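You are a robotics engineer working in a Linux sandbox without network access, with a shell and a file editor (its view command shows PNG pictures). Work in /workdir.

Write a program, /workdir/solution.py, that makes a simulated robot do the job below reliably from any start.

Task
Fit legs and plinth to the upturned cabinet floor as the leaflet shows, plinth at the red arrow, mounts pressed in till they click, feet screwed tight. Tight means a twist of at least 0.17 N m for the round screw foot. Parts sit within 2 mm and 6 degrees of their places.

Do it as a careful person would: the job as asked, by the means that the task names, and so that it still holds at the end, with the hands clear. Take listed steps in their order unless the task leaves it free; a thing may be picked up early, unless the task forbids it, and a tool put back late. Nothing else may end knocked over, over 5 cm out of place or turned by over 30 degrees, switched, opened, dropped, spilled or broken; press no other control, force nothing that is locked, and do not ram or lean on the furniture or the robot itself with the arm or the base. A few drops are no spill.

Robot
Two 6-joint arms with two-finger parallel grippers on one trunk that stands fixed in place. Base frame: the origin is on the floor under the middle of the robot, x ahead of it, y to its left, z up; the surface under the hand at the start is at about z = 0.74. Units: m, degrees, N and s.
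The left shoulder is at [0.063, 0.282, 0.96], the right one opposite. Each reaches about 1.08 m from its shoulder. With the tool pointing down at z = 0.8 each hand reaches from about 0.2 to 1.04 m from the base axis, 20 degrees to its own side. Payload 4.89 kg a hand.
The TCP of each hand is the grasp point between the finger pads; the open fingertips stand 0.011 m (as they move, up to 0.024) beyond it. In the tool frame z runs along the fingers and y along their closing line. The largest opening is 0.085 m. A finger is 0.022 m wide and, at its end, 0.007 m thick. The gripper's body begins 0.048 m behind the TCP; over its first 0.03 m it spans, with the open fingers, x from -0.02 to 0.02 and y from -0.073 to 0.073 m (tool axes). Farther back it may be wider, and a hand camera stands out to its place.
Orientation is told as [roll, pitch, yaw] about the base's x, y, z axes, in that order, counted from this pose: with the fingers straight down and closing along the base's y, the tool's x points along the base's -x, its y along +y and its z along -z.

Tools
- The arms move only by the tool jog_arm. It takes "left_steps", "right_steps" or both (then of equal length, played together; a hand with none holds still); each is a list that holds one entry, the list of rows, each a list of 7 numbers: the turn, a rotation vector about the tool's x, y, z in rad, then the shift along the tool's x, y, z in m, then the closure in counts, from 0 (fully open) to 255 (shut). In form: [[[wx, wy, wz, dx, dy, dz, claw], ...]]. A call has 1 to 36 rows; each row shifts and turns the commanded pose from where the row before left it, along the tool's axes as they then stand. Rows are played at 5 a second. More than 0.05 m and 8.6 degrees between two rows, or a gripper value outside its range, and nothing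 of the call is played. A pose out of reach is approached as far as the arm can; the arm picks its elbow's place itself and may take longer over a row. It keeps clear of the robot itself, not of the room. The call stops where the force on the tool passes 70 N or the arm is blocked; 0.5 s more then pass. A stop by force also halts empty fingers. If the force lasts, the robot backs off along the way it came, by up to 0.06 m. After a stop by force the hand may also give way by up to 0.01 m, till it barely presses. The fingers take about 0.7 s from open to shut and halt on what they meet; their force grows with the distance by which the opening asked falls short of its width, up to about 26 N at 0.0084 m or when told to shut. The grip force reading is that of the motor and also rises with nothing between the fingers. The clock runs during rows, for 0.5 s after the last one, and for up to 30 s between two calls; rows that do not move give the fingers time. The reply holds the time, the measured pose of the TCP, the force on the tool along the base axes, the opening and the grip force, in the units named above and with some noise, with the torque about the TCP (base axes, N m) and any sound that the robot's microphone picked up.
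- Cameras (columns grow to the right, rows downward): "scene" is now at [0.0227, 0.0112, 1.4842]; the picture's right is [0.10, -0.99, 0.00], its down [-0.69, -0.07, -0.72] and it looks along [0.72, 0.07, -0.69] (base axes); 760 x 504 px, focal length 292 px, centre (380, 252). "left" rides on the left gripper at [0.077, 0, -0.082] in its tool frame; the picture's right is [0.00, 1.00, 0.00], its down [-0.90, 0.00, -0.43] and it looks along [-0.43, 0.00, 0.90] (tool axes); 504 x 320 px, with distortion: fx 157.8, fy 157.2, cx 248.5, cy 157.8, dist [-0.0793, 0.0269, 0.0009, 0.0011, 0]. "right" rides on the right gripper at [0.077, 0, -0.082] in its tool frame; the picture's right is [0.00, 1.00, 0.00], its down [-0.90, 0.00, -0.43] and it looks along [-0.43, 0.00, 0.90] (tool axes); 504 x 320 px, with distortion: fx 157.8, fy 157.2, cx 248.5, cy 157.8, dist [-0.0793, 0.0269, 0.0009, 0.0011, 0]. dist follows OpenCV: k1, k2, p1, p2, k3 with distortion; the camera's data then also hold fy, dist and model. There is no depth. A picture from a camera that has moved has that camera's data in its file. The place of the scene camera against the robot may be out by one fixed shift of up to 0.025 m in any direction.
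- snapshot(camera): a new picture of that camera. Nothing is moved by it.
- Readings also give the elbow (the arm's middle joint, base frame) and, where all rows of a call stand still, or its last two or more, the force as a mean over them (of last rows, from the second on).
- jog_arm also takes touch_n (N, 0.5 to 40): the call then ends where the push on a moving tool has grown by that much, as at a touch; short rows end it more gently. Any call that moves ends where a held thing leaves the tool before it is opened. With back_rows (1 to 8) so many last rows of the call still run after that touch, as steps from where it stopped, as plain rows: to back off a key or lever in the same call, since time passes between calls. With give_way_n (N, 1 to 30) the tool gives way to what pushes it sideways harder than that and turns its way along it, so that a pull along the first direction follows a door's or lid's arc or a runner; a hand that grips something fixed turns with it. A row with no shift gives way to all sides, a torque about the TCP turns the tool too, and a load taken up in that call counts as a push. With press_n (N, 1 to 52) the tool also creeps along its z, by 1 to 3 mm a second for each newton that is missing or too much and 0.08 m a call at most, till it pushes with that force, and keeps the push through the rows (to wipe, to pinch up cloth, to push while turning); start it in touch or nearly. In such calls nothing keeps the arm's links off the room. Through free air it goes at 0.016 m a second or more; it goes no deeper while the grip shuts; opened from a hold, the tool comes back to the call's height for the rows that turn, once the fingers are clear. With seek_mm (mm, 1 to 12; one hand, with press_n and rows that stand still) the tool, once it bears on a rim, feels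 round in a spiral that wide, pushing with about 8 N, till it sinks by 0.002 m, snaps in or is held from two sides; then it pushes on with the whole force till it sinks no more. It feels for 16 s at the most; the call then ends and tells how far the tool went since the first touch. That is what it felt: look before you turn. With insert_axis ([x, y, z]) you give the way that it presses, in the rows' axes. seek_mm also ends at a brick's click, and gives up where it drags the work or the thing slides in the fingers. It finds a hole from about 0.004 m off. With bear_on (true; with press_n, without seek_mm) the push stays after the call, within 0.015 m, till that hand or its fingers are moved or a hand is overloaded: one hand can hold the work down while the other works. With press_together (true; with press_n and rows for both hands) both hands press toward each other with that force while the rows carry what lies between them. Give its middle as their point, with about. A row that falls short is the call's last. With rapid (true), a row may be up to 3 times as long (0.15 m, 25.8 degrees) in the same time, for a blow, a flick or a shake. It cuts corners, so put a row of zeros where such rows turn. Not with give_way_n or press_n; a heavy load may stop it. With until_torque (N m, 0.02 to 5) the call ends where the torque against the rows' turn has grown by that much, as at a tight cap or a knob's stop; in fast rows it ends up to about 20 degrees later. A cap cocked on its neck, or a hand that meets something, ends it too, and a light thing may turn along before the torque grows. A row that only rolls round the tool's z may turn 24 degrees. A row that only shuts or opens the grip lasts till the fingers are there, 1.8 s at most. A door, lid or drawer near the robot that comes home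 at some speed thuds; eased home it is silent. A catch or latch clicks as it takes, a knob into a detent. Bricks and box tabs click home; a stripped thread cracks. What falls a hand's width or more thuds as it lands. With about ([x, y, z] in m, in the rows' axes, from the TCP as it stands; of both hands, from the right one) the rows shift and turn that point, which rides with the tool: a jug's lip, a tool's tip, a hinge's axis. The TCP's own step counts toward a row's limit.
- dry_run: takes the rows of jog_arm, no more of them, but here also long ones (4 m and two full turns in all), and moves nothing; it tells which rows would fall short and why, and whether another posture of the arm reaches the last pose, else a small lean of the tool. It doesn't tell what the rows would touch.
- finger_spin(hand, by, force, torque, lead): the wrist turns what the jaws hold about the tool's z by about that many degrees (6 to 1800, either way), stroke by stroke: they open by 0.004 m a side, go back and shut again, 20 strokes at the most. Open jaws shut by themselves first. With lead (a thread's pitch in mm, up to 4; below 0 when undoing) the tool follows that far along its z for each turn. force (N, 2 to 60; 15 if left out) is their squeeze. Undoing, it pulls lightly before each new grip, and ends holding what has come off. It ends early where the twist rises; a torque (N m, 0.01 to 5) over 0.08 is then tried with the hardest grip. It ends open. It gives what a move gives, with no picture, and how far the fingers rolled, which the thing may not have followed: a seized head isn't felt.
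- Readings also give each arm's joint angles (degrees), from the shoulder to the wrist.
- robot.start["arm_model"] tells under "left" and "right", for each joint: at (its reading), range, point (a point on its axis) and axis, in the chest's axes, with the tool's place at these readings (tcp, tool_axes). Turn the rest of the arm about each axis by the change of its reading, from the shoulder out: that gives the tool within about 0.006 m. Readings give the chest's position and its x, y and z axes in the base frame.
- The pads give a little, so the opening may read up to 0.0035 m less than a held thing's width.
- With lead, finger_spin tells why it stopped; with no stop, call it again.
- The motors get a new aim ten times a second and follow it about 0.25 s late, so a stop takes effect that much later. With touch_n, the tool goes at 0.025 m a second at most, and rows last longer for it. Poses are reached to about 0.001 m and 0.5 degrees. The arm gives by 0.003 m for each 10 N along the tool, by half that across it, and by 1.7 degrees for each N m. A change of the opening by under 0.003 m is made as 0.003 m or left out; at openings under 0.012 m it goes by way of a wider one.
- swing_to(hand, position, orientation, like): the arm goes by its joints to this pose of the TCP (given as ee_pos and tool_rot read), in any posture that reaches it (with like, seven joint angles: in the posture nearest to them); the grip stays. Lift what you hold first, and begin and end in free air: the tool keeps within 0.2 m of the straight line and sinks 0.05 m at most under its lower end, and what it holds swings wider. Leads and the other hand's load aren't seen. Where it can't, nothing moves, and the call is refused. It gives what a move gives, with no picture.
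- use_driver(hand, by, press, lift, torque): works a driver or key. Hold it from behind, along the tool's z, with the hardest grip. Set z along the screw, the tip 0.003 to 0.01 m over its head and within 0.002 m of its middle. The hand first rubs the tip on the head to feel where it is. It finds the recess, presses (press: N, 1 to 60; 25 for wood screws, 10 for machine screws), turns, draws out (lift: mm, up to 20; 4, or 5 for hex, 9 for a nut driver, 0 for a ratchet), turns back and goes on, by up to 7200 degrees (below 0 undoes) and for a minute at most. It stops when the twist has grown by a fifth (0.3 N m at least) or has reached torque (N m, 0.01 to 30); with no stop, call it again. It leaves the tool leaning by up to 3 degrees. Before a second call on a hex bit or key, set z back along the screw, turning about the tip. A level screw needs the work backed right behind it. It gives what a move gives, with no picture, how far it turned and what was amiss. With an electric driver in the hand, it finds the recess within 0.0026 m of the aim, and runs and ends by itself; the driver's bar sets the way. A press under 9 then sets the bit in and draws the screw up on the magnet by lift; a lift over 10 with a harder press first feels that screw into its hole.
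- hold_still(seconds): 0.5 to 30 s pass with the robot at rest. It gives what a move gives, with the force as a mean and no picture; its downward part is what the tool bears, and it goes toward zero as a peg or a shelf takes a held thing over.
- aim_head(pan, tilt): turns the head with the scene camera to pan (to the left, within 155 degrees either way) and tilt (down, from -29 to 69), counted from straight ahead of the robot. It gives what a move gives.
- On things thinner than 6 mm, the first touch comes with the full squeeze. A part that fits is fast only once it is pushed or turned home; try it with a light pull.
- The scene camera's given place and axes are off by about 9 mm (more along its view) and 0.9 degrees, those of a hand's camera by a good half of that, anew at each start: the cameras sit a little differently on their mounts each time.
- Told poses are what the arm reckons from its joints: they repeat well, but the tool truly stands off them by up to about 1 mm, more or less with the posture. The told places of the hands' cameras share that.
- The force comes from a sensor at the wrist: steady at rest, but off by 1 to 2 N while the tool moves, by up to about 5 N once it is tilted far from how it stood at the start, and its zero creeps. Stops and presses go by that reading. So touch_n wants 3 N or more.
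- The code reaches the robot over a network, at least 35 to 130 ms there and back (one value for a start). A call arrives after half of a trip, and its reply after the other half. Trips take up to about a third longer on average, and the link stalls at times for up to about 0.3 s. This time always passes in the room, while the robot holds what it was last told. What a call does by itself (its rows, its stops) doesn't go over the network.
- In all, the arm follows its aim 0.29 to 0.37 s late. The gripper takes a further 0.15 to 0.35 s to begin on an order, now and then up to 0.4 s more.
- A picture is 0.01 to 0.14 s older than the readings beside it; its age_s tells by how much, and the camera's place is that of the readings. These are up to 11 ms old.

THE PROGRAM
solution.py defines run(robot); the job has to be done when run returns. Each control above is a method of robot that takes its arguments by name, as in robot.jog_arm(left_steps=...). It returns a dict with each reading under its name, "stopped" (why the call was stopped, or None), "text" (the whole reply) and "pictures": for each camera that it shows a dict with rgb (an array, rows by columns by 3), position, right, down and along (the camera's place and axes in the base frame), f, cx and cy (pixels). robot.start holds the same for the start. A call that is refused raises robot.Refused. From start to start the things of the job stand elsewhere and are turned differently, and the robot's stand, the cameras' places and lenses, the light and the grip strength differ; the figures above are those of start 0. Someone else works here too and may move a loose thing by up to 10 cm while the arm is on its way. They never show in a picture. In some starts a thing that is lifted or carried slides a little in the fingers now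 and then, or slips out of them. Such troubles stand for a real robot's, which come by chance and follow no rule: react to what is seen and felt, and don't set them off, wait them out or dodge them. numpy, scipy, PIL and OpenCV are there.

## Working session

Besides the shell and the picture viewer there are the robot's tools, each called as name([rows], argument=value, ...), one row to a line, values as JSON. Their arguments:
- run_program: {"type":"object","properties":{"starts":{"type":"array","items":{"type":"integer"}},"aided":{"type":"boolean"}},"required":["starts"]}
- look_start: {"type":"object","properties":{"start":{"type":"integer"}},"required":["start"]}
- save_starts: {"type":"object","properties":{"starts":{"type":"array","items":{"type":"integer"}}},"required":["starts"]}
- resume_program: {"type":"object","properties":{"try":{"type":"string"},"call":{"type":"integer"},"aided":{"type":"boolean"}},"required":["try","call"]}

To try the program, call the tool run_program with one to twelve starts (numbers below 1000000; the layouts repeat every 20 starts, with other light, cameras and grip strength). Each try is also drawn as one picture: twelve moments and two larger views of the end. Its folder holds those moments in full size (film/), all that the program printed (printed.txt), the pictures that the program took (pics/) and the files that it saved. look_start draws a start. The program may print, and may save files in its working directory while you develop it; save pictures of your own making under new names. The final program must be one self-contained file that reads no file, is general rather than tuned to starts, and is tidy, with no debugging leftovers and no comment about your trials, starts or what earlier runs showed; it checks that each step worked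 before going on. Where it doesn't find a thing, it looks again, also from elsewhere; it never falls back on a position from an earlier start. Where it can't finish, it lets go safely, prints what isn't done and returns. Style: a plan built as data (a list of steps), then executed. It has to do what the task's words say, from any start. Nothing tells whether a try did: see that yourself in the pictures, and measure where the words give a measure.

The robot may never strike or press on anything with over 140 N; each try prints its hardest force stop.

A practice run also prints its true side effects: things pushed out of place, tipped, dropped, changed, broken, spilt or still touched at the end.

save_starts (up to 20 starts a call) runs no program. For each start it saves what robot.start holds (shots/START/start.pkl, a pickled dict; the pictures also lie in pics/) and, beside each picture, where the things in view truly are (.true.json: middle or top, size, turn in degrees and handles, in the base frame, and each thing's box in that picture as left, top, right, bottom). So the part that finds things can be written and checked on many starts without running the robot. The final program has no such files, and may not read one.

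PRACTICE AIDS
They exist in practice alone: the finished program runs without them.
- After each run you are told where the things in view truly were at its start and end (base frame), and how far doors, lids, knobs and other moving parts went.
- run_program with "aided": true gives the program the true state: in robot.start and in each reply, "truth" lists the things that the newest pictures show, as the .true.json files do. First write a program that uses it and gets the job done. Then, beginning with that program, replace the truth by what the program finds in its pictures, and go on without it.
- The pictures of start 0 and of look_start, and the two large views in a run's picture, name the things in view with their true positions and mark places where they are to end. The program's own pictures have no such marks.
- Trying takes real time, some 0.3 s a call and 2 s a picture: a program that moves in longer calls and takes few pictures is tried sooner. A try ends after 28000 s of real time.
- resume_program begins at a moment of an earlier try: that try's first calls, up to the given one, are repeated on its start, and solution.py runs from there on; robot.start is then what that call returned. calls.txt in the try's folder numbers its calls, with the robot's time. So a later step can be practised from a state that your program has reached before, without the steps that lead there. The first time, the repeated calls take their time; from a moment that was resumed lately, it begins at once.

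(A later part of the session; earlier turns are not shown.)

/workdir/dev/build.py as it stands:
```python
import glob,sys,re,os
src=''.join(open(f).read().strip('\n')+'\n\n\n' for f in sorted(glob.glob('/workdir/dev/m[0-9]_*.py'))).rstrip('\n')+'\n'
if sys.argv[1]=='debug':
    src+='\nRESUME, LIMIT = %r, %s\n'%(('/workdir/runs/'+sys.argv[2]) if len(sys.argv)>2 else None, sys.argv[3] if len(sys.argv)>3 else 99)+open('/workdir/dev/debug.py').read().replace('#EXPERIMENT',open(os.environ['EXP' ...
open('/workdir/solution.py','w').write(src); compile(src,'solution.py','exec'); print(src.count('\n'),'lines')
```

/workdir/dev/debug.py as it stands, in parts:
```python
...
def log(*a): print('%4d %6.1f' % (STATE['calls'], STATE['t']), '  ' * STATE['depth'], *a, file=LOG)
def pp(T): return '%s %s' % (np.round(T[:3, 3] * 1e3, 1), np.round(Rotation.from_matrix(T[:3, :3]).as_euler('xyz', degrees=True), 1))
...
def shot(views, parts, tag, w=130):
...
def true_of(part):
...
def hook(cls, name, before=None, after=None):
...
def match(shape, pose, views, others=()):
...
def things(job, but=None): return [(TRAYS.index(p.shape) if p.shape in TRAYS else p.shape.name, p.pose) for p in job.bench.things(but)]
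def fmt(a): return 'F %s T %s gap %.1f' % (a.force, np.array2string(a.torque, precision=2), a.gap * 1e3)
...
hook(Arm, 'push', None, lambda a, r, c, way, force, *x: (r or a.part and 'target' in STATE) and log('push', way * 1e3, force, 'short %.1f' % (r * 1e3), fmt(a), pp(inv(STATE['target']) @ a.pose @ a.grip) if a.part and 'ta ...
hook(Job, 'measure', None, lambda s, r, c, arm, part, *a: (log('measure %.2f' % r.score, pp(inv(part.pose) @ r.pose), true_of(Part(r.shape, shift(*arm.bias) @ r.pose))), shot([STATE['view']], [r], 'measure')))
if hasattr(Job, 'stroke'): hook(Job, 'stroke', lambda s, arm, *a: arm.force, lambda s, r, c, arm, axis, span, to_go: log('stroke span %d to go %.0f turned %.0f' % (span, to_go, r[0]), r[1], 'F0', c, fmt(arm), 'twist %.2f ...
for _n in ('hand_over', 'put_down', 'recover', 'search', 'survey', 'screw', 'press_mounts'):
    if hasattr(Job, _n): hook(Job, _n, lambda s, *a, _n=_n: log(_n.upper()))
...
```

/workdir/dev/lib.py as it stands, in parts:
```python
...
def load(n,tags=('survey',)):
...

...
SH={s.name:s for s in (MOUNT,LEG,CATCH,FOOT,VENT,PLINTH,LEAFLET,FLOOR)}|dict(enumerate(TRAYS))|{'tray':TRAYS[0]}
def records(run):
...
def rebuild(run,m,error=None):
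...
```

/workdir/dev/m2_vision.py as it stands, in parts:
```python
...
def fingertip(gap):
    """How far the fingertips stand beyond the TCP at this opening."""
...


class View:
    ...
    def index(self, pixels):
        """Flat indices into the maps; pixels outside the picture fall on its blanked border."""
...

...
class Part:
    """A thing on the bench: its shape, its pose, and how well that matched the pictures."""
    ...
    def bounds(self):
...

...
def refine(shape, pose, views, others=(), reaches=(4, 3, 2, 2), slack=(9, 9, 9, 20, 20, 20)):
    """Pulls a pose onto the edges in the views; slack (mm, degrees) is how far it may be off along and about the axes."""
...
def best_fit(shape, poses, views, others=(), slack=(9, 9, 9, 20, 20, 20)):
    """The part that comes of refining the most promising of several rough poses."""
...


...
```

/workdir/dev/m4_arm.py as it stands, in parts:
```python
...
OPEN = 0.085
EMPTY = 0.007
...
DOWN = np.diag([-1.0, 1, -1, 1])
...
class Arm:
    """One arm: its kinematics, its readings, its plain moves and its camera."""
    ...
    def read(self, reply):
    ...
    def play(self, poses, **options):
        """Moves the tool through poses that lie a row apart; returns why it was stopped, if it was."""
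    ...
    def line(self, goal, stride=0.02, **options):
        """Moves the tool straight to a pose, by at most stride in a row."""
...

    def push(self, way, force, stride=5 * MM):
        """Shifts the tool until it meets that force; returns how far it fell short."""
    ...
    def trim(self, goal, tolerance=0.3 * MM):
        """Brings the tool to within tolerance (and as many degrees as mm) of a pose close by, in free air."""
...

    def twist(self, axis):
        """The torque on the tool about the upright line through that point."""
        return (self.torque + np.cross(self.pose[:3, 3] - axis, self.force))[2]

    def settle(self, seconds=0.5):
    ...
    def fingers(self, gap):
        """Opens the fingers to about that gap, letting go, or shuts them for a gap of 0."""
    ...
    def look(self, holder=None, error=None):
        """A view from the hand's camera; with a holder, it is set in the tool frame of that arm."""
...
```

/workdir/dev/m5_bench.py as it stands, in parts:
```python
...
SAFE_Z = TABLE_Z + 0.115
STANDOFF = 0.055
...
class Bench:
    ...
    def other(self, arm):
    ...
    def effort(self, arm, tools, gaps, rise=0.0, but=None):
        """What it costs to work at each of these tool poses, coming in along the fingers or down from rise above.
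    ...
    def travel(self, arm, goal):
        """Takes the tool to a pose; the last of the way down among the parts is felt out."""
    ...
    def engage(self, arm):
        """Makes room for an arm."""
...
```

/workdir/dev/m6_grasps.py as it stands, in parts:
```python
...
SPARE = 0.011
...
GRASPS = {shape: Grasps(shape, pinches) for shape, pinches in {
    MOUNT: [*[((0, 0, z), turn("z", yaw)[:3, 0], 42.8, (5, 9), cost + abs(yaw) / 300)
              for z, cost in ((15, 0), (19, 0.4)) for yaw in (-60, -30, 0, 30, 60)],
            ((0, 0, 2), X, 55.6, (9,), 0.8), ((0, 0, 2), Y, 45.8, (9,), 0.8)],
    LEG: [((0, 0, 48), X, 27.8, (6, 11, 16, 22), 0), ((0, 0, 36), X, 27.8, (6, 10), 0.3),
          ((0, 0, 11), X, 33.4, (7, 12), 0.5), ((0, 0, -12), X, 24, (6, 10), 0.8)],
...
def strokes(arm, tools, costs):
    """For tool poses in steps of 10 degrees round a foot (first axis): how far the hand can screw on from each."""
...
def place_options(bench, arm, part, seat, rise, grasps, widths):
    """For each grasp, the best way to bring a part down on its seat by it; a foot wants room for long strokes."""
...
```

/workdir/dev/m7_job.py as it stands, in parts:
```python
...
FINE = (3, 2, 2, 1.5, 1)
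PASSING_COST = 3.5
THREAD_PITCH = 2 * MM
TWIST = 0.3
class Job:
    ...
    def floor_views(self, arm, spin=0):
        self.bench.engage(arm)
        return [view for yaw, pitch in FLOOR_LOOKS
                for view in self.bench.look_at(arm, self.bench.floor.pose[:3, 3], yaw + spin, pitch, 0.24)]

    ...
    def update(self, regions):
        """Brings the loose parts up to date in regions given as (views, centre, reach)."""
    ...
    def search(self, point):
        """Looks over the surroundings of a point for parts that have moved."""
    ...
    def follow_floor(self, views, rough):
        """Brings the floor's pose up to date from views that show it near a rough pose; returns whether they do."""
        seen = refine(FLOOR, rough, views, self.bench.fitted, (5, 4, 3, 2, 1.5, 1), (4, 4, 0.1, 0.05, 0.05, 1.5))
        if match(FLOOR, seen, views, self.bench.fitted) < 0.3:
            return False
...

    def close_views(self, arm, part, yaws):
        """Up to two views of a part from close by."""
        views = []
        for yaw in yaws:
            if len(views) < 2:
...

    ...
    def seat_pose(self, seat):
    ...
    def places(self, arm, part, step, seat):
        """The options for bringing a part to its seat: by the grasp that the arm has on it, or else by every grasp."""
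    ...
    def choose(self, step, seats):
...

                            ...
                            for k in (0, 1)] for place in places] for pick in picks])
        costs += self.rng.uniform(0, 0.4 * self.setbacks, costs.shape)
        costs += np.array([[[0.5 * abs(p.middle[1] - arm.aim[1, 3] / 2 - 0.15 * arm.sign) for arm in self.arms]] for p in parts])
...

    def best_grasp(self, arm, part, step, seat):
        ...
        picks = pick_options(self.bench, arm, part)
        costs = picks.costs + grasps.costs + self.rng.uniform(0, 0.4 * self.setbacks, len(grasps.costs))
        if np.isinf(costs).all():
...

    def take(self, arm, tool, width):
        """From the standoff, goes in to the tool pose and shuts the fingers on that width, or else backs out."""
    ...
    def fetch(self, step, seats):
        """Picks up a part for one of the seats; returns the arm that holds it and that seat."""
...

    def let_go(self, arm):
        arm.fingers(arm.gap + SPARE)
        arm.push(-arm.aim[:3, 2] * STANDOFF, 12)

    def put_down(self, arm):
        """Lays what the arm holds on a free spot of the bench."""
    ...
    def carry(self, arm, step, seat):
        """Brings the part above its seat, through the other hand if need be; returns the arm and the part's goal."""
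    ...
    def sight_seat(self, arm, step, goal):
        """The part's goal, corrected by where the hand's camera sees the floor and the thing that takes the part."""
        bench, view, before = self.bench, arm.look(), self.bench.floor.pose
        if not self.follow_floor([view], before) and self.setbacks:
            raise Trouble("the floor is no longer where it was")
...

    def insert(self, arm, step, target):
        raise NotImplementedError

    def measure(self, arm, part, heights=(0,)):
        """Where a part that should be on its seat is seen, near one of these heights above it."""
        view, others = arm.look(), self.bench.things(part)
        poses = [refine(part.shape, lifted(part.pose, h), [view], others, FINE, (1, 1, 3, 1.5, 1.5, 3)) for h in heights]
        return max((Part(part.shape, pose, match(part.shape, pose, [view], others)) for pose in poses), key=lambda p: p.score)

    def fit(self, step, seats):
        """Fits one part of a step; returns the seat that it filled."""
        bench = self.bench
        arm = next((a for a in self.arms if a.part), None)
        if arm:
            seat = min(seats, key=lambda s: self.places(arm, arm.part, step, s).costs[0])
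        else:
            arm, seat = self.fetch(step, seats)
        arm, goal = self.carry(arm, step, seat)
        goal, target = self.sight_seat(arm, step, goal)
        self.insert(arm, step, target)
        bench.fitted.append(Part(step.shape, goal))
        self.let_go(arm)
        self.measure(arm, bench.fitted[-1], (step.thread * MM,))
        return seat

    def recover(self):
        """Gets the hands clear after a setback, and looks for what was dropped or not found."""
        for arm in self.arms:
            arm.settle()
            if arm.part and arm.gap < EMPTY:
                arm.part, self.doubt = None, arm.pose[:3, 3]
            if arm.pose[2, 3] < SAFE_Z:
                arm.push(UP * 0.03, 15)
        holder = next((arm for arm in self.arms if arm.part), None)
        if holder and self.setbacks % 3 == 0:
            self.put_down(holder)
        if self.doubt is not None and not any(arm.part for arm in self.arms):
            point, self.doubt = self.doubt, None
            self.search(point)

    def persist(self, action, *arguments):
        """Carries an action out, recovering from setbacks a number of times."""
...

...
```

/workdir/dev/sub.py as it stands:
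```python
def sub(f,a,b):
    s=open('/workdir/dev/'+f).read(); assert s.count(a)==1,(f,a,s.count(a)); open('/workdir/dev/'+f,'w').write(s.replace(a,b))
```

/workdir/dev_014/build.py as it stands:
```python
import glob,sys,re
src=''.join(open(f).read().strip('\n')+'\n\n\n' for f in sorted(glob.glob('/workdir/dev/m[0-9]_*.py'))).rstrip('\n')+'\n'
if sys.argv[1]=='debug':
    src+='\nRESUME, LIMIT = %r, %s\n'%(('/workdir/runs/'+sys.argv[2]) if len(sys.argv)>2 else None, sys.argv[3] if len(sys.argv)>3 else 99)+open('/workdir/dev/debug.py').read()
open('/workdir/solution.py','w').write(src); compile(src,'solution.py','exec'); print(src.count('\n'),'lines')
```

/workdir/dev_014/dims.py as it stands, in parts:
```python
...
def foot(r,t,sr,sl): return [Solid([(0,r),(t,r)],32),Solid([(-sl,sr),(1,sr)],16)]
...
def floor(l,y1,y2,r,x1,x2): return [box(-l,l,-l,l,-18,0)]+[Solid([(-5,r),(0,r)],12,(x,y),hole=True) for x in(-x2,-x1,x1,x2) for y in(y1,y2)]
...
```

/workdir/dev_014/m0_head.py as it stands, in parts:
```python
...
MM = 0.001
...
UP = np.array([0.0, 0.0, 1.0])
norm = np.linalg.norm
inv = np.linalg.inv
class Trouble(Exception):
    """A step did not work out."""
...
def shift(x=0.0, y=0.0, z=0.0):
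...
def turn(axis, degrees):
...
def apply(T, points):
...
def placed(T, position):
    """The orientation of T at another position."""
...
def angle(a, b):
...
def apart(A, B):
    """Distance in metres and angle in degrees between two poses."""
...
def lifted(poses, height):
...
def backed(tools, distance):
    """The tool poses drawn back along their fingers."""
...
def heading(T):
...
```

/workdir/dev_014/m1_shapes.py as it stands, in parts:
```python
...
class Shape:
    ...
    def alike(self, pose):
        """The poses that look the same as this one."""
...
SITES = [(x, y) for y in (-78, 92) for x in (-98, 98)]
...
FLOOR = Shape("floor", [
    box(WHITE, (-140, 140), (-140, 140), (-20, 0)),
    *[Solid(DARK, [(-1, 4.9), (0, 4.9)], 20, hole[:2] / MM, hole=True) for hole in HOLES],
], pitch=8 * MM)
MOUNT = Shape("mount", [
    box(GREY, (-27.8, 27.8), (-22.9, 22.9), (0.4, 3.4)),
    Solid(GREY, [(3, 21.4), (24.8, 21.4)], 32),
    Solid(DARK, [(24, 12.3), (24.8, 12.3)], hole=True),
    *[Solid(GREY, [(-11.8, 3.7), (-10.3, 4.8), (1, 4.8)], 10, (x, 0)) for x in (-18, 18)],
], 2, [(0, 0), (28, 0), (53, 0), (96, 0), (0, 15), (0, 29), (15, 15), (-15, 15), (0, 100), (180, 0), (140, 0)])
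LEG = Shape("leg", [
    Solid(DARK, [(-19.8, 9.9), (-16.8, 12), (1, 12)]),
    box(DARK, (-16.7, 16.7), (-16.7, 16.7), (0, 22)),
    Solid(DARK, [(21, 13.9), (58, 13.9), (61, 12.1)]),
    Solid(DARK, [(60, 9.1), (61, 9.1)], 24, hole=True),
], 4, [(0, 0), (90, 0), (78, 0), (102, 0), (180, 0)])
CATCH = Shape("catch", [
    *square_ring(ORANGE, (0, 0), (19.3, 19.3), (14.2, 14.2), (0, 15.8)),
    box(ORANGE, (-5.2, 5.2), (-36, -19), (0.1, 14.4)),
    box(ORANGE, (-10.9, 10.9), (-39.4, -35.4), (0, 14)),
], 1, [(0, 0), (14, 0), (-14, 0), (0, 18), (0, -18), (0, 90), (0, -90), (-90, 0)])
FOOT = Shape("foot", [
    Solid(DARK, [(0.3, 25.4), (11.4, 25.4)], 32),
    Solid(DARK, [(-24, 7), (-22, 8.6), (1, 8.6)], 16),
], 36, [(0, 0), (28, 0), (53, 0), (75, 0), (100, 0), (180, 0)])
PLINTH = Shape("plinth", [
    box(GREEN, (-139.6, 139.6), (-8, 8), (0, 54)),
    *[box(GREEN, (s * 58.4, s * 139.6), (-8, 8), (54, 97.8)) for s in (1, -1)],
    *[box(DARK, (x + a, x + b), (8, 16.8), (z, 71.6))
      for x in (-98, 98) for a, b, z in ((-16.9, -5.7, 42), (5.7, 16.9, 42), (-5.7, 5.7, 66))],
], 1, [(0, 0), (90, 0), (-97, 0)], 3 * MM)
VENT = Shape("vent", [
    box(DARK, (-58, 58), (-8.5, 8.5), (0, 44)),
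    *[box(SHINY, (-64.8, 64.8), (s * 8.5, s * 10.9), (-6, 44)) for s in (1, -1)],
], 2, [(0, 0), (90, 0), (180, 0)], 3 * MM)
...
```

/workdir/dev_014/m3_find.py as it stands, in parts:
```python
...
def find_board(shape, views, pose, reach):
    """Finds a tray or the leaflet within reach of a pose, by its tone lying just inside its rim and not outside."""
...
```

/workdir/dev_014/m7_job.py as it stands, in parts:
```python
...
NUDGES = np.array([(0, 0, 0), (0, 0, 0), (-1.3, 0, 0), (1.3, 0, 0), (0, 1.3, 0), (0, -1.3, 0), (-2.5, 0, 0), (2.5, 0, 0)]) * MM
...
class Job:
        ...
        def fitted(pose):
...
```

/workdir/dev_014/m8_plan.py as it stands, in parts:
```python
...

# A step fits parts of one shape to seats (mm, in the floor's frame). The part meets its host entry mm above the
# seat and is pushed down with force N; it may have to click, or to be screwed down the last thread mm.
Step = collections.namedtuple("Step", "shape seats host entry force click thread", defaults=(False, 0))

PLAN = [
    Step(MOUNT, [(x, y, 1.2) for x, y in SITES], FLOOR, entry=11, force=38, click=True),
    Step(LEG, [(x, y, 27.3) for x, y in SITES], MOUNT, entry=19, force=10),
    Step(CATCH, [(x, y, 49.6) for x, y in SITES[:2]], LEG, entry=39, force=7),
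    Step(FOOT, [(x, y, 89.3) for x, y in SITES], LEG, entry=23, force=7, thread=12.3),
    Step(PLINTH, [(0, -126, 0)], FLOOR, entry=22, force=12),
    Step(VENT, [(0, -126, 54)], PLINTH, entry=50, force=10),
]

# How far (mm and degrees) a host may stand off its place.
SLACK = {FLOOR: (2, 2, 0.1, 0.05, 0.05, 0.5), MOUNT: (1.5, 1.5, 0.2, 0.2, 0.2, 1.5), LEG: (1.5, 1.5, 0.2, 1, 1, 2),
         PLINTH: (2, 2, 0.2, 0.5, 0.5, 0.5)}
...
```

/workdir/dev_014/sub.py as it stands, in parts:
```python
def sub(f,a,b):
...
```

```bash
cd /workdir; python3 - <<'E'
s=open('dev/m7_job.py').read()
a=s.index('    def insert(self, arm, step, target):'); b=s.index('    def persist(self')
new='''    def insert(self, arm, step, target):
        """Pushes the part down onto its seat; where it bears on the rim, it feels for the way in or tries beside it."""
        def depth():
            return step.entry * MM - (arm.pose @ arm.grip - target)[2, 3]

        def lower(force):
            arm.push(-UP * (way - depth() + (4 + 0.7 * force) * MM), force, 1.4 * MM)

        def home(margin):
            return arm.heard.count("snap") > clicks if step.click else way - margin < depth() < way + 4.5 * MM

        way, clicks = (step.entry - step.thread) * MM, arm.heard.count("snap")
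        for nudge in NUDGES[:1 if step.feel else None]:
            arm.trim(lifted(target, (step.entry + 5) * MM) @ shift(*np.multiply(nudge, MM)) @ inv(arm.grip))
            lower(8 if step.feel else 4)
            if step.feel and depth() < 4 * MM:
                arm.play([arm.aim] * 2, press_n=9, seek_mm=5, insert_axis=list(map(float, -UP @ arm.aim[:3, :3])))
            for _ in range(2):
                if 4 * MM < depth() < way + 4.5 * MM and not home(2 * MM):
                    lower(step.force)
            if home(way / 2):
                return
            arm.push(UP * (depth() + 15 * MM), 14)
        raise Trouble(f"the {step.shape.name} does not go in")

    def place(self, step, seats):
        """Brings a part onto one of the seats and lets go of it."""
        arm = next((a for a in self.arms if a.part), None)
        if arm:
            seat = min(seats, key=lambda s: self.places(arm, arm.part, step, s).costs[0])
        else:
            arm, seat = self.fetch(step, seats)
        arm, goal = self.carry(arm, step, seat)
        goal, target = self.sight_seat(arm, step, goal)
        self.insert(arm, step, target)
        self.bench.fitted.append(Part(step.shape, lifted(goal, step.thread * MM)))
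        self.placed = arm, self.bench.fitted[-1], seat
        self.let_go(arm)

    def confirm(self, step, arm, part, seat):
        """Checks that a part sits on its seat or on the thread above it; one that does not counts as loose again."""
        bench, home = self.bench, placed(part.pose, self.seat_pose(seat)[:3, 3])
        poses = [lifted(home, height * MM) for height in range(0, step.thread + 1, 4)]
        for again in (False, True):
            views = self.close_views(arm, part, (-45, 45, 0, 90, -90)) if again else [arm.look()]
            seen = best_fit(part.shape, poses, views, bench.things(part), (2, 2, 3, 2, 2, 3))
            nearest = lifted(home, np.clip((seen.pose - home)[2, 3], 0, step.thread * MM))
            distance, degrees = apart(seen.pose, nearest)
            if seen.score > (0.2 if again else 0.3) and distance < 3.5 * MM and degrees < 5:
                part.pose = nearest if apart(part.pose, nearest)[0] > 3 * MM else part.pose
                return
        bench.fitted.remove(part)
        bench.loose.append(Part(part.shape, seen.pose, 0.35))
        self.placed = None
        raise Trouble(f"the {part.shape.name} does not sit right")

    def stroke(self, arm, at, span, free):
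        """Turns the gripped foot by span degrees, slowly after the first free ones, or till it bears the full twist.

        at gives the tool's pose for an angle. Returns how far it turned.
        """
        turned = 0.0
        while turned < span:
            pace, end = (arm.turning_pace(), min(span, free)) if turned < free else (3, span)
            angles = np.linspace(turned, end, int((end - turned) / pace) + 2)[1:]
            stopped = arm.play([lifted(at(a), -min(a / 20, 1) * MM) for a in angles], until_torque=0.16, rapid=pace > 8)
            turned = (heading(at(0) @ inv(arm.pose)) + 10) % 360 - 10 if stopped else end
            if stopped and "torque" not in stopped:
                raise Trouble(f"the foot is blocked: {stopped}")
            for _ in range(14 if stopped else 0):
                arm.settle()
                if arm.twist(self.placed[1].middle) > TWIST:
                    return turned
                turned += 1.5
                arm.play([lifted(at(turned), -MM)])
        return turned

    def screw(self, step, foot, seat):
        """Screws a foot down its thread, stroke by stroke, till it is tight."""
        def height():
            return (foot.pose - self.seat_pose(seat))[2, 3]

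        def at(degrees, sinking=1):
            sunk = min(THREAD_PITCH * degrees / 360 * sinking, height())
            return lifted(foot.pose, -sunk) @ turn("z", -degrees) @ grasp

        bench, grasps, home = self.bench, GRASPS[FOOT], lifted(foot.pose, -height())
        options = [place_options(bench, arm, foot, home, step.thread * MM, grasps.tools, grasps.widths) for arm in self.arms]
        costs = np.array([o.costs + grasps.costs + norm(arm.pose[:3, 3] - foot.middle) for arm, o in zip(self.arms, options)])
        k, best = np.unravel_index((costs + self.jitter(costs.shape)).argmin(), costs.shape)
        if np.isinf(costs[k, best]):
            raise Trouble("the foot cannot be got at")
        arm, grasp, gap = self.arms[k], inv(home) @ options[k].tools[best], options[k].gaps[best]
        ring = np.array(FOOT.alike(home)) @ grasp
        span = strokes(arm, ring, bench.effort(arm, ring, gap, step.thread * MM, foot))[0]
        bench.engage(arm)
        arm.fingers(gap)
        bench.travel(arm, backed(at(0), STANDOFF))
        self.follow_floor([arm.look()], bench.floor.pose)
        self.take(arm, at(0), grasps.widths[best])
        try:
            while abs(arm.gap - grasps.widths[best]) < 4.5 * MM and height() > -5 * MM:
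                turned = self.stroke(arm, at, span, 360 * height() / THREAD_PITCH - 110)
                foot.pose, held = lifted(foot.pose, -THREAD_PITCH * turned / 360), arm.twist(foot.middle)
                arm.fingers(gap)
                if turned < span or held - arm.twist(foot.middle) > 0.75 * TWIST:
                    arm.settle()
                    if held - arm.twist(foot.middle) > 0.75 * TWIST and height() < 2.5 * MM:
                        foot.pose = lifted(foot.pose, -height())
                        return
                    break
                self.listen()
                arm.play([at(a, 0) for a in np.linspace(turned, 0, int(turned / arm.turning_pace()) + 2)[1:]], rapid=True)
                arm.fingers(0)
            raise Trouble("the foot does not come tight")
        finally:
            self.let_go(arm, gap)

    def listen(self):
        if any("pop" in arm.heard for arm in self.arms):
            raise Trouble("a mount has sprung out")

    def fit(self, step, seats):
        """Fits one part of a step; returns the seat that it filled."""
        if not self.placed:
            self.place(step, seats)
        arm, part, seat = self.placed
        if not step.click:
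            self.confirm(step, arm, part, seat)
        if step.thread:
            self.screw(step, part, seat)
        self.listen()
        self.placed = None
        return seat

    # ---- setbacks

    def jitter(self, shape):
        """Random costs that grow with the setbacks, so that another way gets its turn."""
        return self.rng.uniform(0, 0.4 * self.setbacks, shape)

    def press_mounts(self):
        """Presses down on what stands on each site, the latest first, till the mount that sprang out clicks in again."""
        bench, arms = self.bench, [arm for arm in self.arms if not arm.part]
        sites = sorted((p for p in bench.fitted if p.shape is MOUNT), key=lambda p: norm(p.middle - bench.fitted[-1].middle))
        for mount in sites:
            top = max((p for p in bench.fitted if norm((p.pose - mount.pose)[:2, 3]) < 5 * MM), key=lambda p: p.bounds[1][2])
            gap, spot = 0.026 if top is mount else 0.01, shift(*mount.pose[:2, 3], top.bounds[1][2] + 0.02)
            tools = np.array([spot @ turn("z", yaw) @ turn("y", -lean) @ DOWN @ shift(z=-fingertip(gap))
                              for yaw in (-30, 0, 30) for lean in range(0, 45, 5)])
            costs = np.array([bench.effort(arm, lifted(tools, -0.025), gap, 0.025, top) if top is not mount else
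                              bench.effort(arm, tools, gap) for arm in arms])
            k, best = np.unravel_index(costs.argmin(), costs.shape)
            if np.isfinite(costs[k, best]):
                arm, clicks = arms[k], arms[k].heard.count("snap")
                bench.engage(arm)
                arm.fingers(gap)
                bench.travel(arm, tools[best])
                arm.push(-UP * 0.05, self.plan[0].force, 1.4 * MM)
                arm.line(tools[best])
                if arm.heard.count("snap") > clicks:
                    break
        for arm in self.arms:
            arm.heard = ""

    def recover(self):
        """Gets the hands clear after a setback, looks for what has moved or was dropped, and presses a sprung mount in."""
        bench = self.bench
        for arm in self.arms:
            arm.settle()
            if arm.part and arm.gap < EMPTY:
                arm.part, self.doubt = None, arm.pose[:3, 3]
            if arm.pose[2, 3] < SAFE_Z + 0.03:
                arm.push(UP * 0.03, 15)
        holder = next((arm for arm in self.arms if arm.part), None)
        arm = bench.other(holder) if holder else min(self.arms, key=lambda a: norm(a.pose[:3, 3] - bench.floor.middle))
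        arm.fingers(OPEN)
        views = self.floor_views(arm, self.rng.uniform(-20, 20))
        if views and not self.follow_floor(views, bench.floor.pose):
            self.follow_floor(views, find_board(FLOOR, views, bench.floor.pose, 0.12).pose)
        if holder and self.setbacks % 3 == 0:
            self.put_down(holder)
        if self.doubt is not None and not any(arm.part for arm in self.arms):
            point, self.doubt = self.doubt, None
            self.search(point)
        if any("pop" in arm.heard for arm in self.arms):
            self.press_mounts()

'''
s=s[:a]+new+s[b:]
open('dev/m7_job.py','w').write(s)
import sys; sys.path.insert(0,'dev')
from sub import sub
sub('m7_job.py','''    def let_go(self, arm):
        arm.fingers(arm.gap + SPARE)
''','''    def let_go(self, arm, gap=None):
        arm.fingers(gap or arm.gap + SPARE)
''')
sub('m7_job.py','costs += self.rng.uniform(0, 0.4 * self.setbacks, costs.shape)','costs += self.jitter(costs.shape)')
sub('m7_job.py','self.rng.uniform(0, 0.4 * self.setbacks, len(grasps.costs))','self.jitter(len(grasps.costs))')
sub('m7_job.py','before) and self.setbacks:','before) and not self.setbacks:')
sub('m7_job.py','PASSING_COST = 3.5\n','NUDGES = [(0, 0), (2.3, 0), (-2.3, 0), (0, 2.3), (0, -2.3)]\nPASSING_COST = 3.5\n')
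sub('m4_arm.py','''    def twist(self, axis):''','''    def turning_pace(self):
        """The degrees in a row by which the tool can be turned about an upright line."""
        return 18 if angle(self.aim[:3, 2], -UP) < 4 else 8

    def twist(self, axis):''')
s=open('dev/m8_plan.py').read()
a=s.index('# A step fits'); b=s.index('# How far (mm')
s=s[:a]+'''# A step fits parts of one shape to seats (mm, in the floor's frame). The part meets its host entry mm above the
# seat and is pushed down with force N. It may have pegs to feel for their holes with, it may have to click, and it
# may have to be screwed down the last thread mm.
Step = collections.namedtuple("Step", "shape seats host entry force feel click thread", defaults=(False, False, 0))

PLAN = [
    Step(MOUNT, [(x, y, 1.2) for x, y in SITES], FLOOR, entry=11, force=38, feel=True, click=True),
    Step(LEG, [(x, y, 27.3) for x, y in SITES], MOUNT, entry=19, force=12, feel=True),
    Step(CATCH, [(x, y, 49.6) for x, y in SITES[:2]], LEG, entry=39, force=8),
    Step(FOOT, [(x, y, 89.3) for x, y in SITES], LEG, entry=23, force=10, feel=True, thread=12),
    Step(PLINTH, [(0, -126, 0)], FLOOR, entry=22, force=12),
    Step(VENT, [(0, -126, 54)], PLINTH, entry=50, force=12),
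]

'''+s[b:]
open('dev/m8_plan.py','w').write(s)
E
cat > /tmp/t.py <<'E'
exec(open('/workdir/dev/lib.py').read())
for run in ('016_start106','016_start119','016_start107','016_start112'):
    out=[]
    for r in records(run):
        if r['kind']!='seat': continue
        v=rebuild(run,r['view']); T=[Part(SH[n],p) for n,p in r['things']]
        fl=T[0]; fitted=[p for p in T[4:] if fl.distance(p.middle)<0.12 and abs(apply(inv(fl.pose),p.middle)[:2]).max()<.14]
        sc=[]
        for d in ((0,0),(.012,0),(0,.012),(.03,0),(0,.03),(.05,.05)):
            seen=refine(FLOOR,shift(*d)@fl.pose,[v],fitted,(5,4,3,2,1.5,1),(4,4,.1,.05,.05,1.5))
            sc.append('%.2f/%.0f'%(match(FLOOR,seen,[v],fitted),apart(seen,fl.pose)[0]*1e3))
        print(run[-3:],r['shape'],*sc)
E
OMP_NUM_THREADS=1 python3 /tmp/t.py; python3 - <<'E'
import pickle
f=open('/workdir/runs/016_start106/rec.pkl','rb'); r=pickle.load(f); print(r['truth'][0]); print(r['truth'][5])
E
```

```text
106 mount 0.60/0 0.17/9 0.15/9 0.14/30 0.16/27 0.06/73
106 mount 0.59/0 0.18/10 0.16/9 0.15/29 0.13/31 0.06/74
106 leg 0.48/0 0.15/10 0.48/0 0.15/30 0.26/29 0.06/71
106 leg 0.50/0 0.16/10 0.24/7 0.14/29 0.20/30 0.06/72
106 catch 0.48/0 0.18/14 0.48/0 0.17/27 0.26/29 0.06/71
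106 catch 0.51/0 0.13/8 0.39/13 0.10/29 0.28/30 0.06/70
106 foot 0.85/0 0.30/10 0.21/9 0.20/26 0.24/27 0.05/73
106 plinth 0.57/0 0.19/9 0.16/9 0.14/31 0.15/28 0.12/72
106 vent 0.60/0 0.26/9 0.22/9 0.18/29 0.23/28 0.05/70
119 mount 0.59/0 0.13/10 0.18/9 0.11/34 0.13/27 0.06/71
119 mount 0.54/0 0.15/9 0.16/9 0.16/29 0.17/28 0.04/72
119 leg 0.44/0 0.17/5 0.23/5 0.20/30 0.20/29 0.07/73
119 leg 0.49/0 0.15/11 0.27/14 0.13/29 0.21/30 0.05/73
119 catch 0.47/0 0.17/8 0.29/12 0.15/30 0.22/31 0.05/75
119 catch 0.48/0 0.46/1 0.48/0 0.18/29 0.24/30 0.07/76
119 foot 0.82/0 0.30/10 0.27/9 0.21/27 0.28/28 0.05/75
119 plinth 0.54/0 0.16/9 0.21/10 0.21/28 0.15/29 0.07/72
119 vent 0.71/0 0.34/5 0.23/10 0.17/29 0.20/27 0.08/72
107 mount 0.54/0 0.15/9 0.17/9 0.14/31 0.15/27 0.04/73
107 mount 0.46/0 0.14/9 0.20/9 0.11/30 0.16/27 0.08/76
107 leg 0.48/0 0.17/14 0.48/0 0.15/24 0.26/28 0.05/72
107 leg 0.56/0 0.20/9 0.35/10 0.14/26 0.25/29 0.05/73
107 catch 0.74/0 0.49/14 0.35/11 0.27/26 0.20/31 0.03/73
107 catch 0.66/0 0.66/0 0.26/9 0.13/30 0.27/28 0.05/71
107 foot 0.75/0 0.29/9 0.16/8 0.22/27 0.22/28 0.05/71
107 plinth 0.59/0 0.22/9 0.19/10 0.22/28 0.16/28 0.07/71
107 vent 0.67/0 0.66/0 0.22/10 0.24/32 0.27/35 0.06/71
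112 mount 0.62/0 0.17/9 0.17/9 0.15/31 0.15/27 0.05/73
112 mount 0.60/0 0.20/9 0.17/9 0.16/29 0.20/27 0.06/72
112 leg 0.47/0 0.18/9 0.19/12 0.16/28 0.19/28 0.05/72
112 leg 0.45/0 0.18/9 0.45/0 0.13/28 0.25/29 0.05/72
112 catch 0.55/0 0.20/10 0.38/6 0.16/29 0.23/29 0.06/75
112 catch 0.39/0 0.19/11 0.38/0 0.19/38 0.23/30 0.09/71
112 foot 0.55/0 0.55/0 0.56/0 0.11/29 0.20/28 0.06/76
112 plinth 0.42/0 0.12/10 0.14/10 0.13/30 0.22/36 0.05/72
112 vent 0.73/0 0.45/3 0.28/10 0.16/29 0.35/36 0.09/71
{'name': 'upturned cabinet floor', 'centre': [0.735, 0.13, 0.75], 'size': [0.28, 0.28, 0.02], 'yaw': -90.0, 'tilt': 0, 'foot_top_z': [0.74, 0.76]}
{'name': 'orange plinth catch', 'centre': [0.625, 0.35, 0.757], 'size': [0.039, 0.059, 0.016], 'yaw': -90.0, 'tilt': 0, 'foot_top_z': [0.749, 0.765]}
```

```bash
cd /workdir; python3 - <<'E'
import sys; sys.path.insert(0,'dev')
from sub import sub
sub('m7_job.py','self.bench.fitted) < 0.3:','self.bench.fitted) < 0.36:')
s=open('dev/debug.py').read()
a=s.index("hook(Job, 'measure'"); b=s.index("for _n in ('hand_over'")
s=s[:a]+'''def confirmed(s, r, c, step, arm, part, seat):
    L = STATE['last']; log('confirm %.2f' % L['part'].score, len(L['views']), pp(inv(placed(part.pose, s.seat_pose(seat)[:3, 3])) @ L['part'].pose), true_of(Part(part.shape, shift(*arm.bias) @ L['part'].pose))); shot(L['views'], [L['part']], 'confirm')
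hook(Job, 'confirm', None, confirmed)
hook(Job, 'stroke', lambda s, arm, *a: (arm.force, STATE.update(tw=[])), lambda s, r, c, arm, at, span, free: log('stroke', arm.side, 'span %d free %.0f turned %.0f' % (span, free, r), 'F0', c[0], fmt(arm), 'twist %.2f' % _twist(arm, s.placed[1].middle), 'lean %.0f' % angle(arm.pose[:3, 2], -UP), ' '.join('%.2f' % t for t in STATE['tw'])))
_twist = Arm.twist
hook(Arm, 'twist', None, lambda a, r, c, *x: STATE['tw'].append(r))
hook(Job, 'follow_floor', lambda s, *a: s.bench.floor.pose, lambda s, r, c, views, rough: (not r or len(views) > 1 or s.placed) and log('follow', r, len(views), '%.2f' % STATE['last']['part'].score, pp(placed(s.bench.floor.pose @ inv(c), (s.bench.floor.pose - c)[:3, 3]))))
'''+s[b:]
open('dev/debug.py','w').write(s)
E
head -2 dev/x_seek.py > dev/x_small.py; ls runs/016_start106/*.pkl runs/016_start119/*.pkl; EXP=dev/x_small.py python3 dev/build.py debug 016_start106/state_0404.pkl 1
```

```text
runs/016_start106/rec.pkl
runs/016_start106/state_0072.pkl
runs/016_start106/state_0133.pkl
runs/016_start106/state_0189.pkl
runs/016_start106/state_0243.pkl
runs/016_start106/state_0295.pkl
runs/016_start106/state_0348.pkl
runs/016_start106/state_0404.pkl
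runs/016_start106/state_0458.pkl
runs/016_start106/state_0511.pkl
runs/016_start119/rec.pkl
runs/016_start119/state_0075.pkl
runs/016_start119/state_0131.pkl
runs/016_start119/state_0196.pkl
runs/016_start119/state_0252.pkl
runs/016_start119/state_0311.pkl
runs/016_start119/state_0367.pkl
runs/016_start119/state_0427.pkl
runs/016_start119/state_0478.pkl
runs/016_start119/state_0532.pkl
1989 lines
```

resume_program(try="016_start106", call=404, aided=true)

```text
start 106: the program ran to its end; ended at 934 s after 105 calls; force stops 0; side effects: none; picture: runs/017_start106/film.png
truly, at the start (base frame, m): upturned cabinet floor middle [0.735, 0.13, 0.75], turned -90.0 degrees; square black leg middle [0.725, 0.344, 0.79], turned -90.0 degrees; square black leg middle [0.725, -0.066, 0.79], turned -177.0 degrees; square black leg middle [0.822, 0.496, 0.789], turned 151.0 degrees; square black leg middle [0.694, -0.13, 0.79], turned -87.0 degrees; orange plinth catch middle [0.625, 0.35, 0.757], turned -90.0 degrees; orange plinth catch middle [0.593, -0.097, 0.757], turned -87.0 degrees; green plinth middle [0.799, -0.176, 0.798], turned -87.0 degrees; silver plinth vent middle [0.871, 0.401, 0.773], turned 38.0 degrees; grey leg mount middle [0.599, 0.604, 0.758], turned -176.0 degrees; grey leg mount middle [0.573, 0.448, 0.763], turned -179.0 degrees; grey leg mount middle [0.6, -0.197, 0.768], turned -87.0 degrees; grey leg mount middle [0.605, -0.291, 0.768], turned -87.0 degrees; round screw foot middle [0.725, 0.538, 0.768], turned -90.0 degrees; round screw foot middle [0.697, 0.44, 0.767], turned -4.0 degrees; round screw foot middle [0.698, -0.208, 0.768], turned -87.0 degrees
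truly, at the end (base frame, m): upturned cabinet floor middle [0.735, 0.128, 0.75], turned -90.0 degrees; square black leg middle [0.725, 0.344, 0.79], turned -90.0 degrees; square black leg middle [0.657, 0.03, 0.808], turned -179.0 degrees; square black leg middle [0.822, 0.496, 0.789], turned 151.0 degrees; square black leg middle [0.657, 0.226, 0.808], turned -92.0 degrees; orange plinth catch middle [0.648, 0.03, 0.818], turned -89.0 degrees; orange plinth catch middle [0.647, 0.226, 0.818], turned -92.0 degrees; green plinth middle [0.799, -0.176, 0.798], turned -87.0 degrees; silver plinth vent middle [0.871, 0.401, 0.773], turned 38.0 degrees; grey leg mount middle [0.599, 0.604, 0.758], turned -176.0 degrees; grey leg mount middle [0.573, 0.448, 0.763], turned -179.0 degrees; grey leg mount middle [0.657, 0.03, 0.768], turned -90.0 degrees; grey leg mount middle [0.657, 0.226, 0.768], turned -90.0 degrees; round screw foot middle [0.725, 0.538, 0.768], turned -90.0 degrees; round screw foot middle [0.697, 0.44, 0.767], turned -4.0 degrees; round screw foot middle [0.698, -0.208, 0.768], turned -87.0 degrees
foot fitted
```

```bash
cd /workdir; cut -c1-250 runs/017_start106/log.txt
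```

```text
 404    0.0  FIT foot 1 setbacks 0
 404    0.0      choose right [ 700.9 -291.   773.7] [ 0.   0.8 -1.3] 0.74 (-98, -78, 89.3)
 413  732.1      inspect 0.69 [ 700.6 -290.9  774.7] [-0.5  3.7  5.2] moved 1.2 err [  2.2 -82.9   0.4] tilt 3.7/0 yaw 5/-87.0
 413  732.1      grasp [ 0.   0.  14.9] [  0.   0. -90.] tool [ 701.6 -290.7  789.6] [-1.1  3.6 -4.9] gap 62
 418  739.7      take, last match 0.61 err [  2.2 -82.9   0.4] tilt 3.7/0 yaw 5/-87.0
 424  748.9      took [ 0.6 -0.3  0.2] [-0.3  0.   0.1] F [ 0.5 -0.2 -0.1] T [0.03 0.09 0.  ] gap 50.4 want 50.8
 441  777.9      gauge 0.53 [-1.6  0.6  0.9] [-0.8 -4.2  9.1] bias [ 0.2  0.  -0.8] gap 50.4 z 915 err [  37.1 -196.   133.4] tilt 50.2/3 yaw -177/-4.0
 444  785.2    seat 0.45 floor [-0.5  0.8  0. ] 0.2 host [-0.  0.  0.] 0.2 tool right [655.5 226.3 939.6] [ 0.2  4.2 -0.9] err [ -39.6 -215.5  150.9] tilt 0.3/3 yaw -0/-4.0
 449  795.4      push [ -0.   -0.  -25.7] 8 short 9.2 F [ 0.5 -0.3  1.4] T [-0.06 -0.03  0.02] gap 50.4 [-0.  -0.3 11.5] [ 0.1 -0.3  0. ]
 449  795.4    inserted
 453  800.9    confirm 0.61 1 [-0.1 -0.3 11.6] [1.1 2.  0.3] err [ -40.6 -214.1   88.1] tilt 2.3/3 yaw 1/-4.0
 453  800.9    SCREW
 457  810.4      follow True 1 0.87 [-0.4 -0.4  0. ] [0. 0. 0.]
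 457  810.4      take, last match 0.87 err [-2.   2.5  0. ] tilt 0.0/0 yaw -90/-90.0
 463  819.8      took [ 0.2  0.1 -0.3] [-0.1 -0.1  0.2] F [-0.3 -0.2  0.3] T [ 0.02 -0.03  0.01] gap 50.4 want 50.8
 464  824.4      stroke right span 330 free 2050 turned 330 F0 [-0.3 -0.2  0.3] F [ 0.4 -0.2  2.9] T [0.02 0.01 0.04] gap 50.4 twist 0.04 lean 0 
 468  837.3      stroke right span 330 free 1720 turned 330 F0 [ 0.1 -0.7  0.2] F [0.5 0.  2.6] T [0.   0.02 0.06] gap 50.8 twist 0.06 lean 0 
 472  850.1      stroke right span 330 free 1390 turned 330 F0 [ 0.1 -0.3  0.3] F [0.2 0.  2.8] T [0.   0.   0.04] gap 50.8 twist 0.04 lean 0 
 476  863.2      stroke right span 330 free 1060 turned 330 F0 [ 0.1 -0.2  0.1] F [-0.7 -0.8  3.7] T [0.03 0.   0.05] gap 50.4 twist 0.05 lean 0 
 480  876.0      stroke right span 330 free 730 turned 330 F0 [0.1 0.2 0.1] F [0.4 0.  2.2] T [0.02 0.08 0.05] gap 50.8 twist 0.05 lean 0 
 484  889.1      stroke right span 330 free 400 turned 330 F0 [-0.1  0.   2.5] F [-0.6 -1.2  4.4] T [0.11 0.02 0.07] gap 50.8 twist 0.07 lean 0 
 504  922.9      stroke right span 330 free 70 turned 178 F0 [ 0.4 -0.4 -0.3] F [ 0.2 -0.3  2.9] T [ 0.05 -0.03  0.31] gap 50.4 twist 0.31 lean 0 -0.01 0.19 0.24 0.25 0.26 0.27 0.30 0.31
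 509  933.6  END wall 257
```

```bash
cd /workdir; python3 - <<'E'
import sys; sys.path.insert(0,'dev')
from sub import sub
sub('m7_job.py','''        views = []
        for yaw in yaws:''','''        self.bench.engage(arm)
        views = []
        for yaw in yaws:''')
sub('m7_job.py','''        bench.engage(arm)
        arm.fingers(OPEN)
        views = self.inspect''','''        arm.fingers(OPEN)
        views = self.inspect''')
E
python3 dev/build.py debug; rm -rf /workdir/dev_018; cp -r dev dev_018; df -h /workdir | tail -1
```

```text
1987 lines
/dev/vda        252G  3.1G   79G   4% /
```

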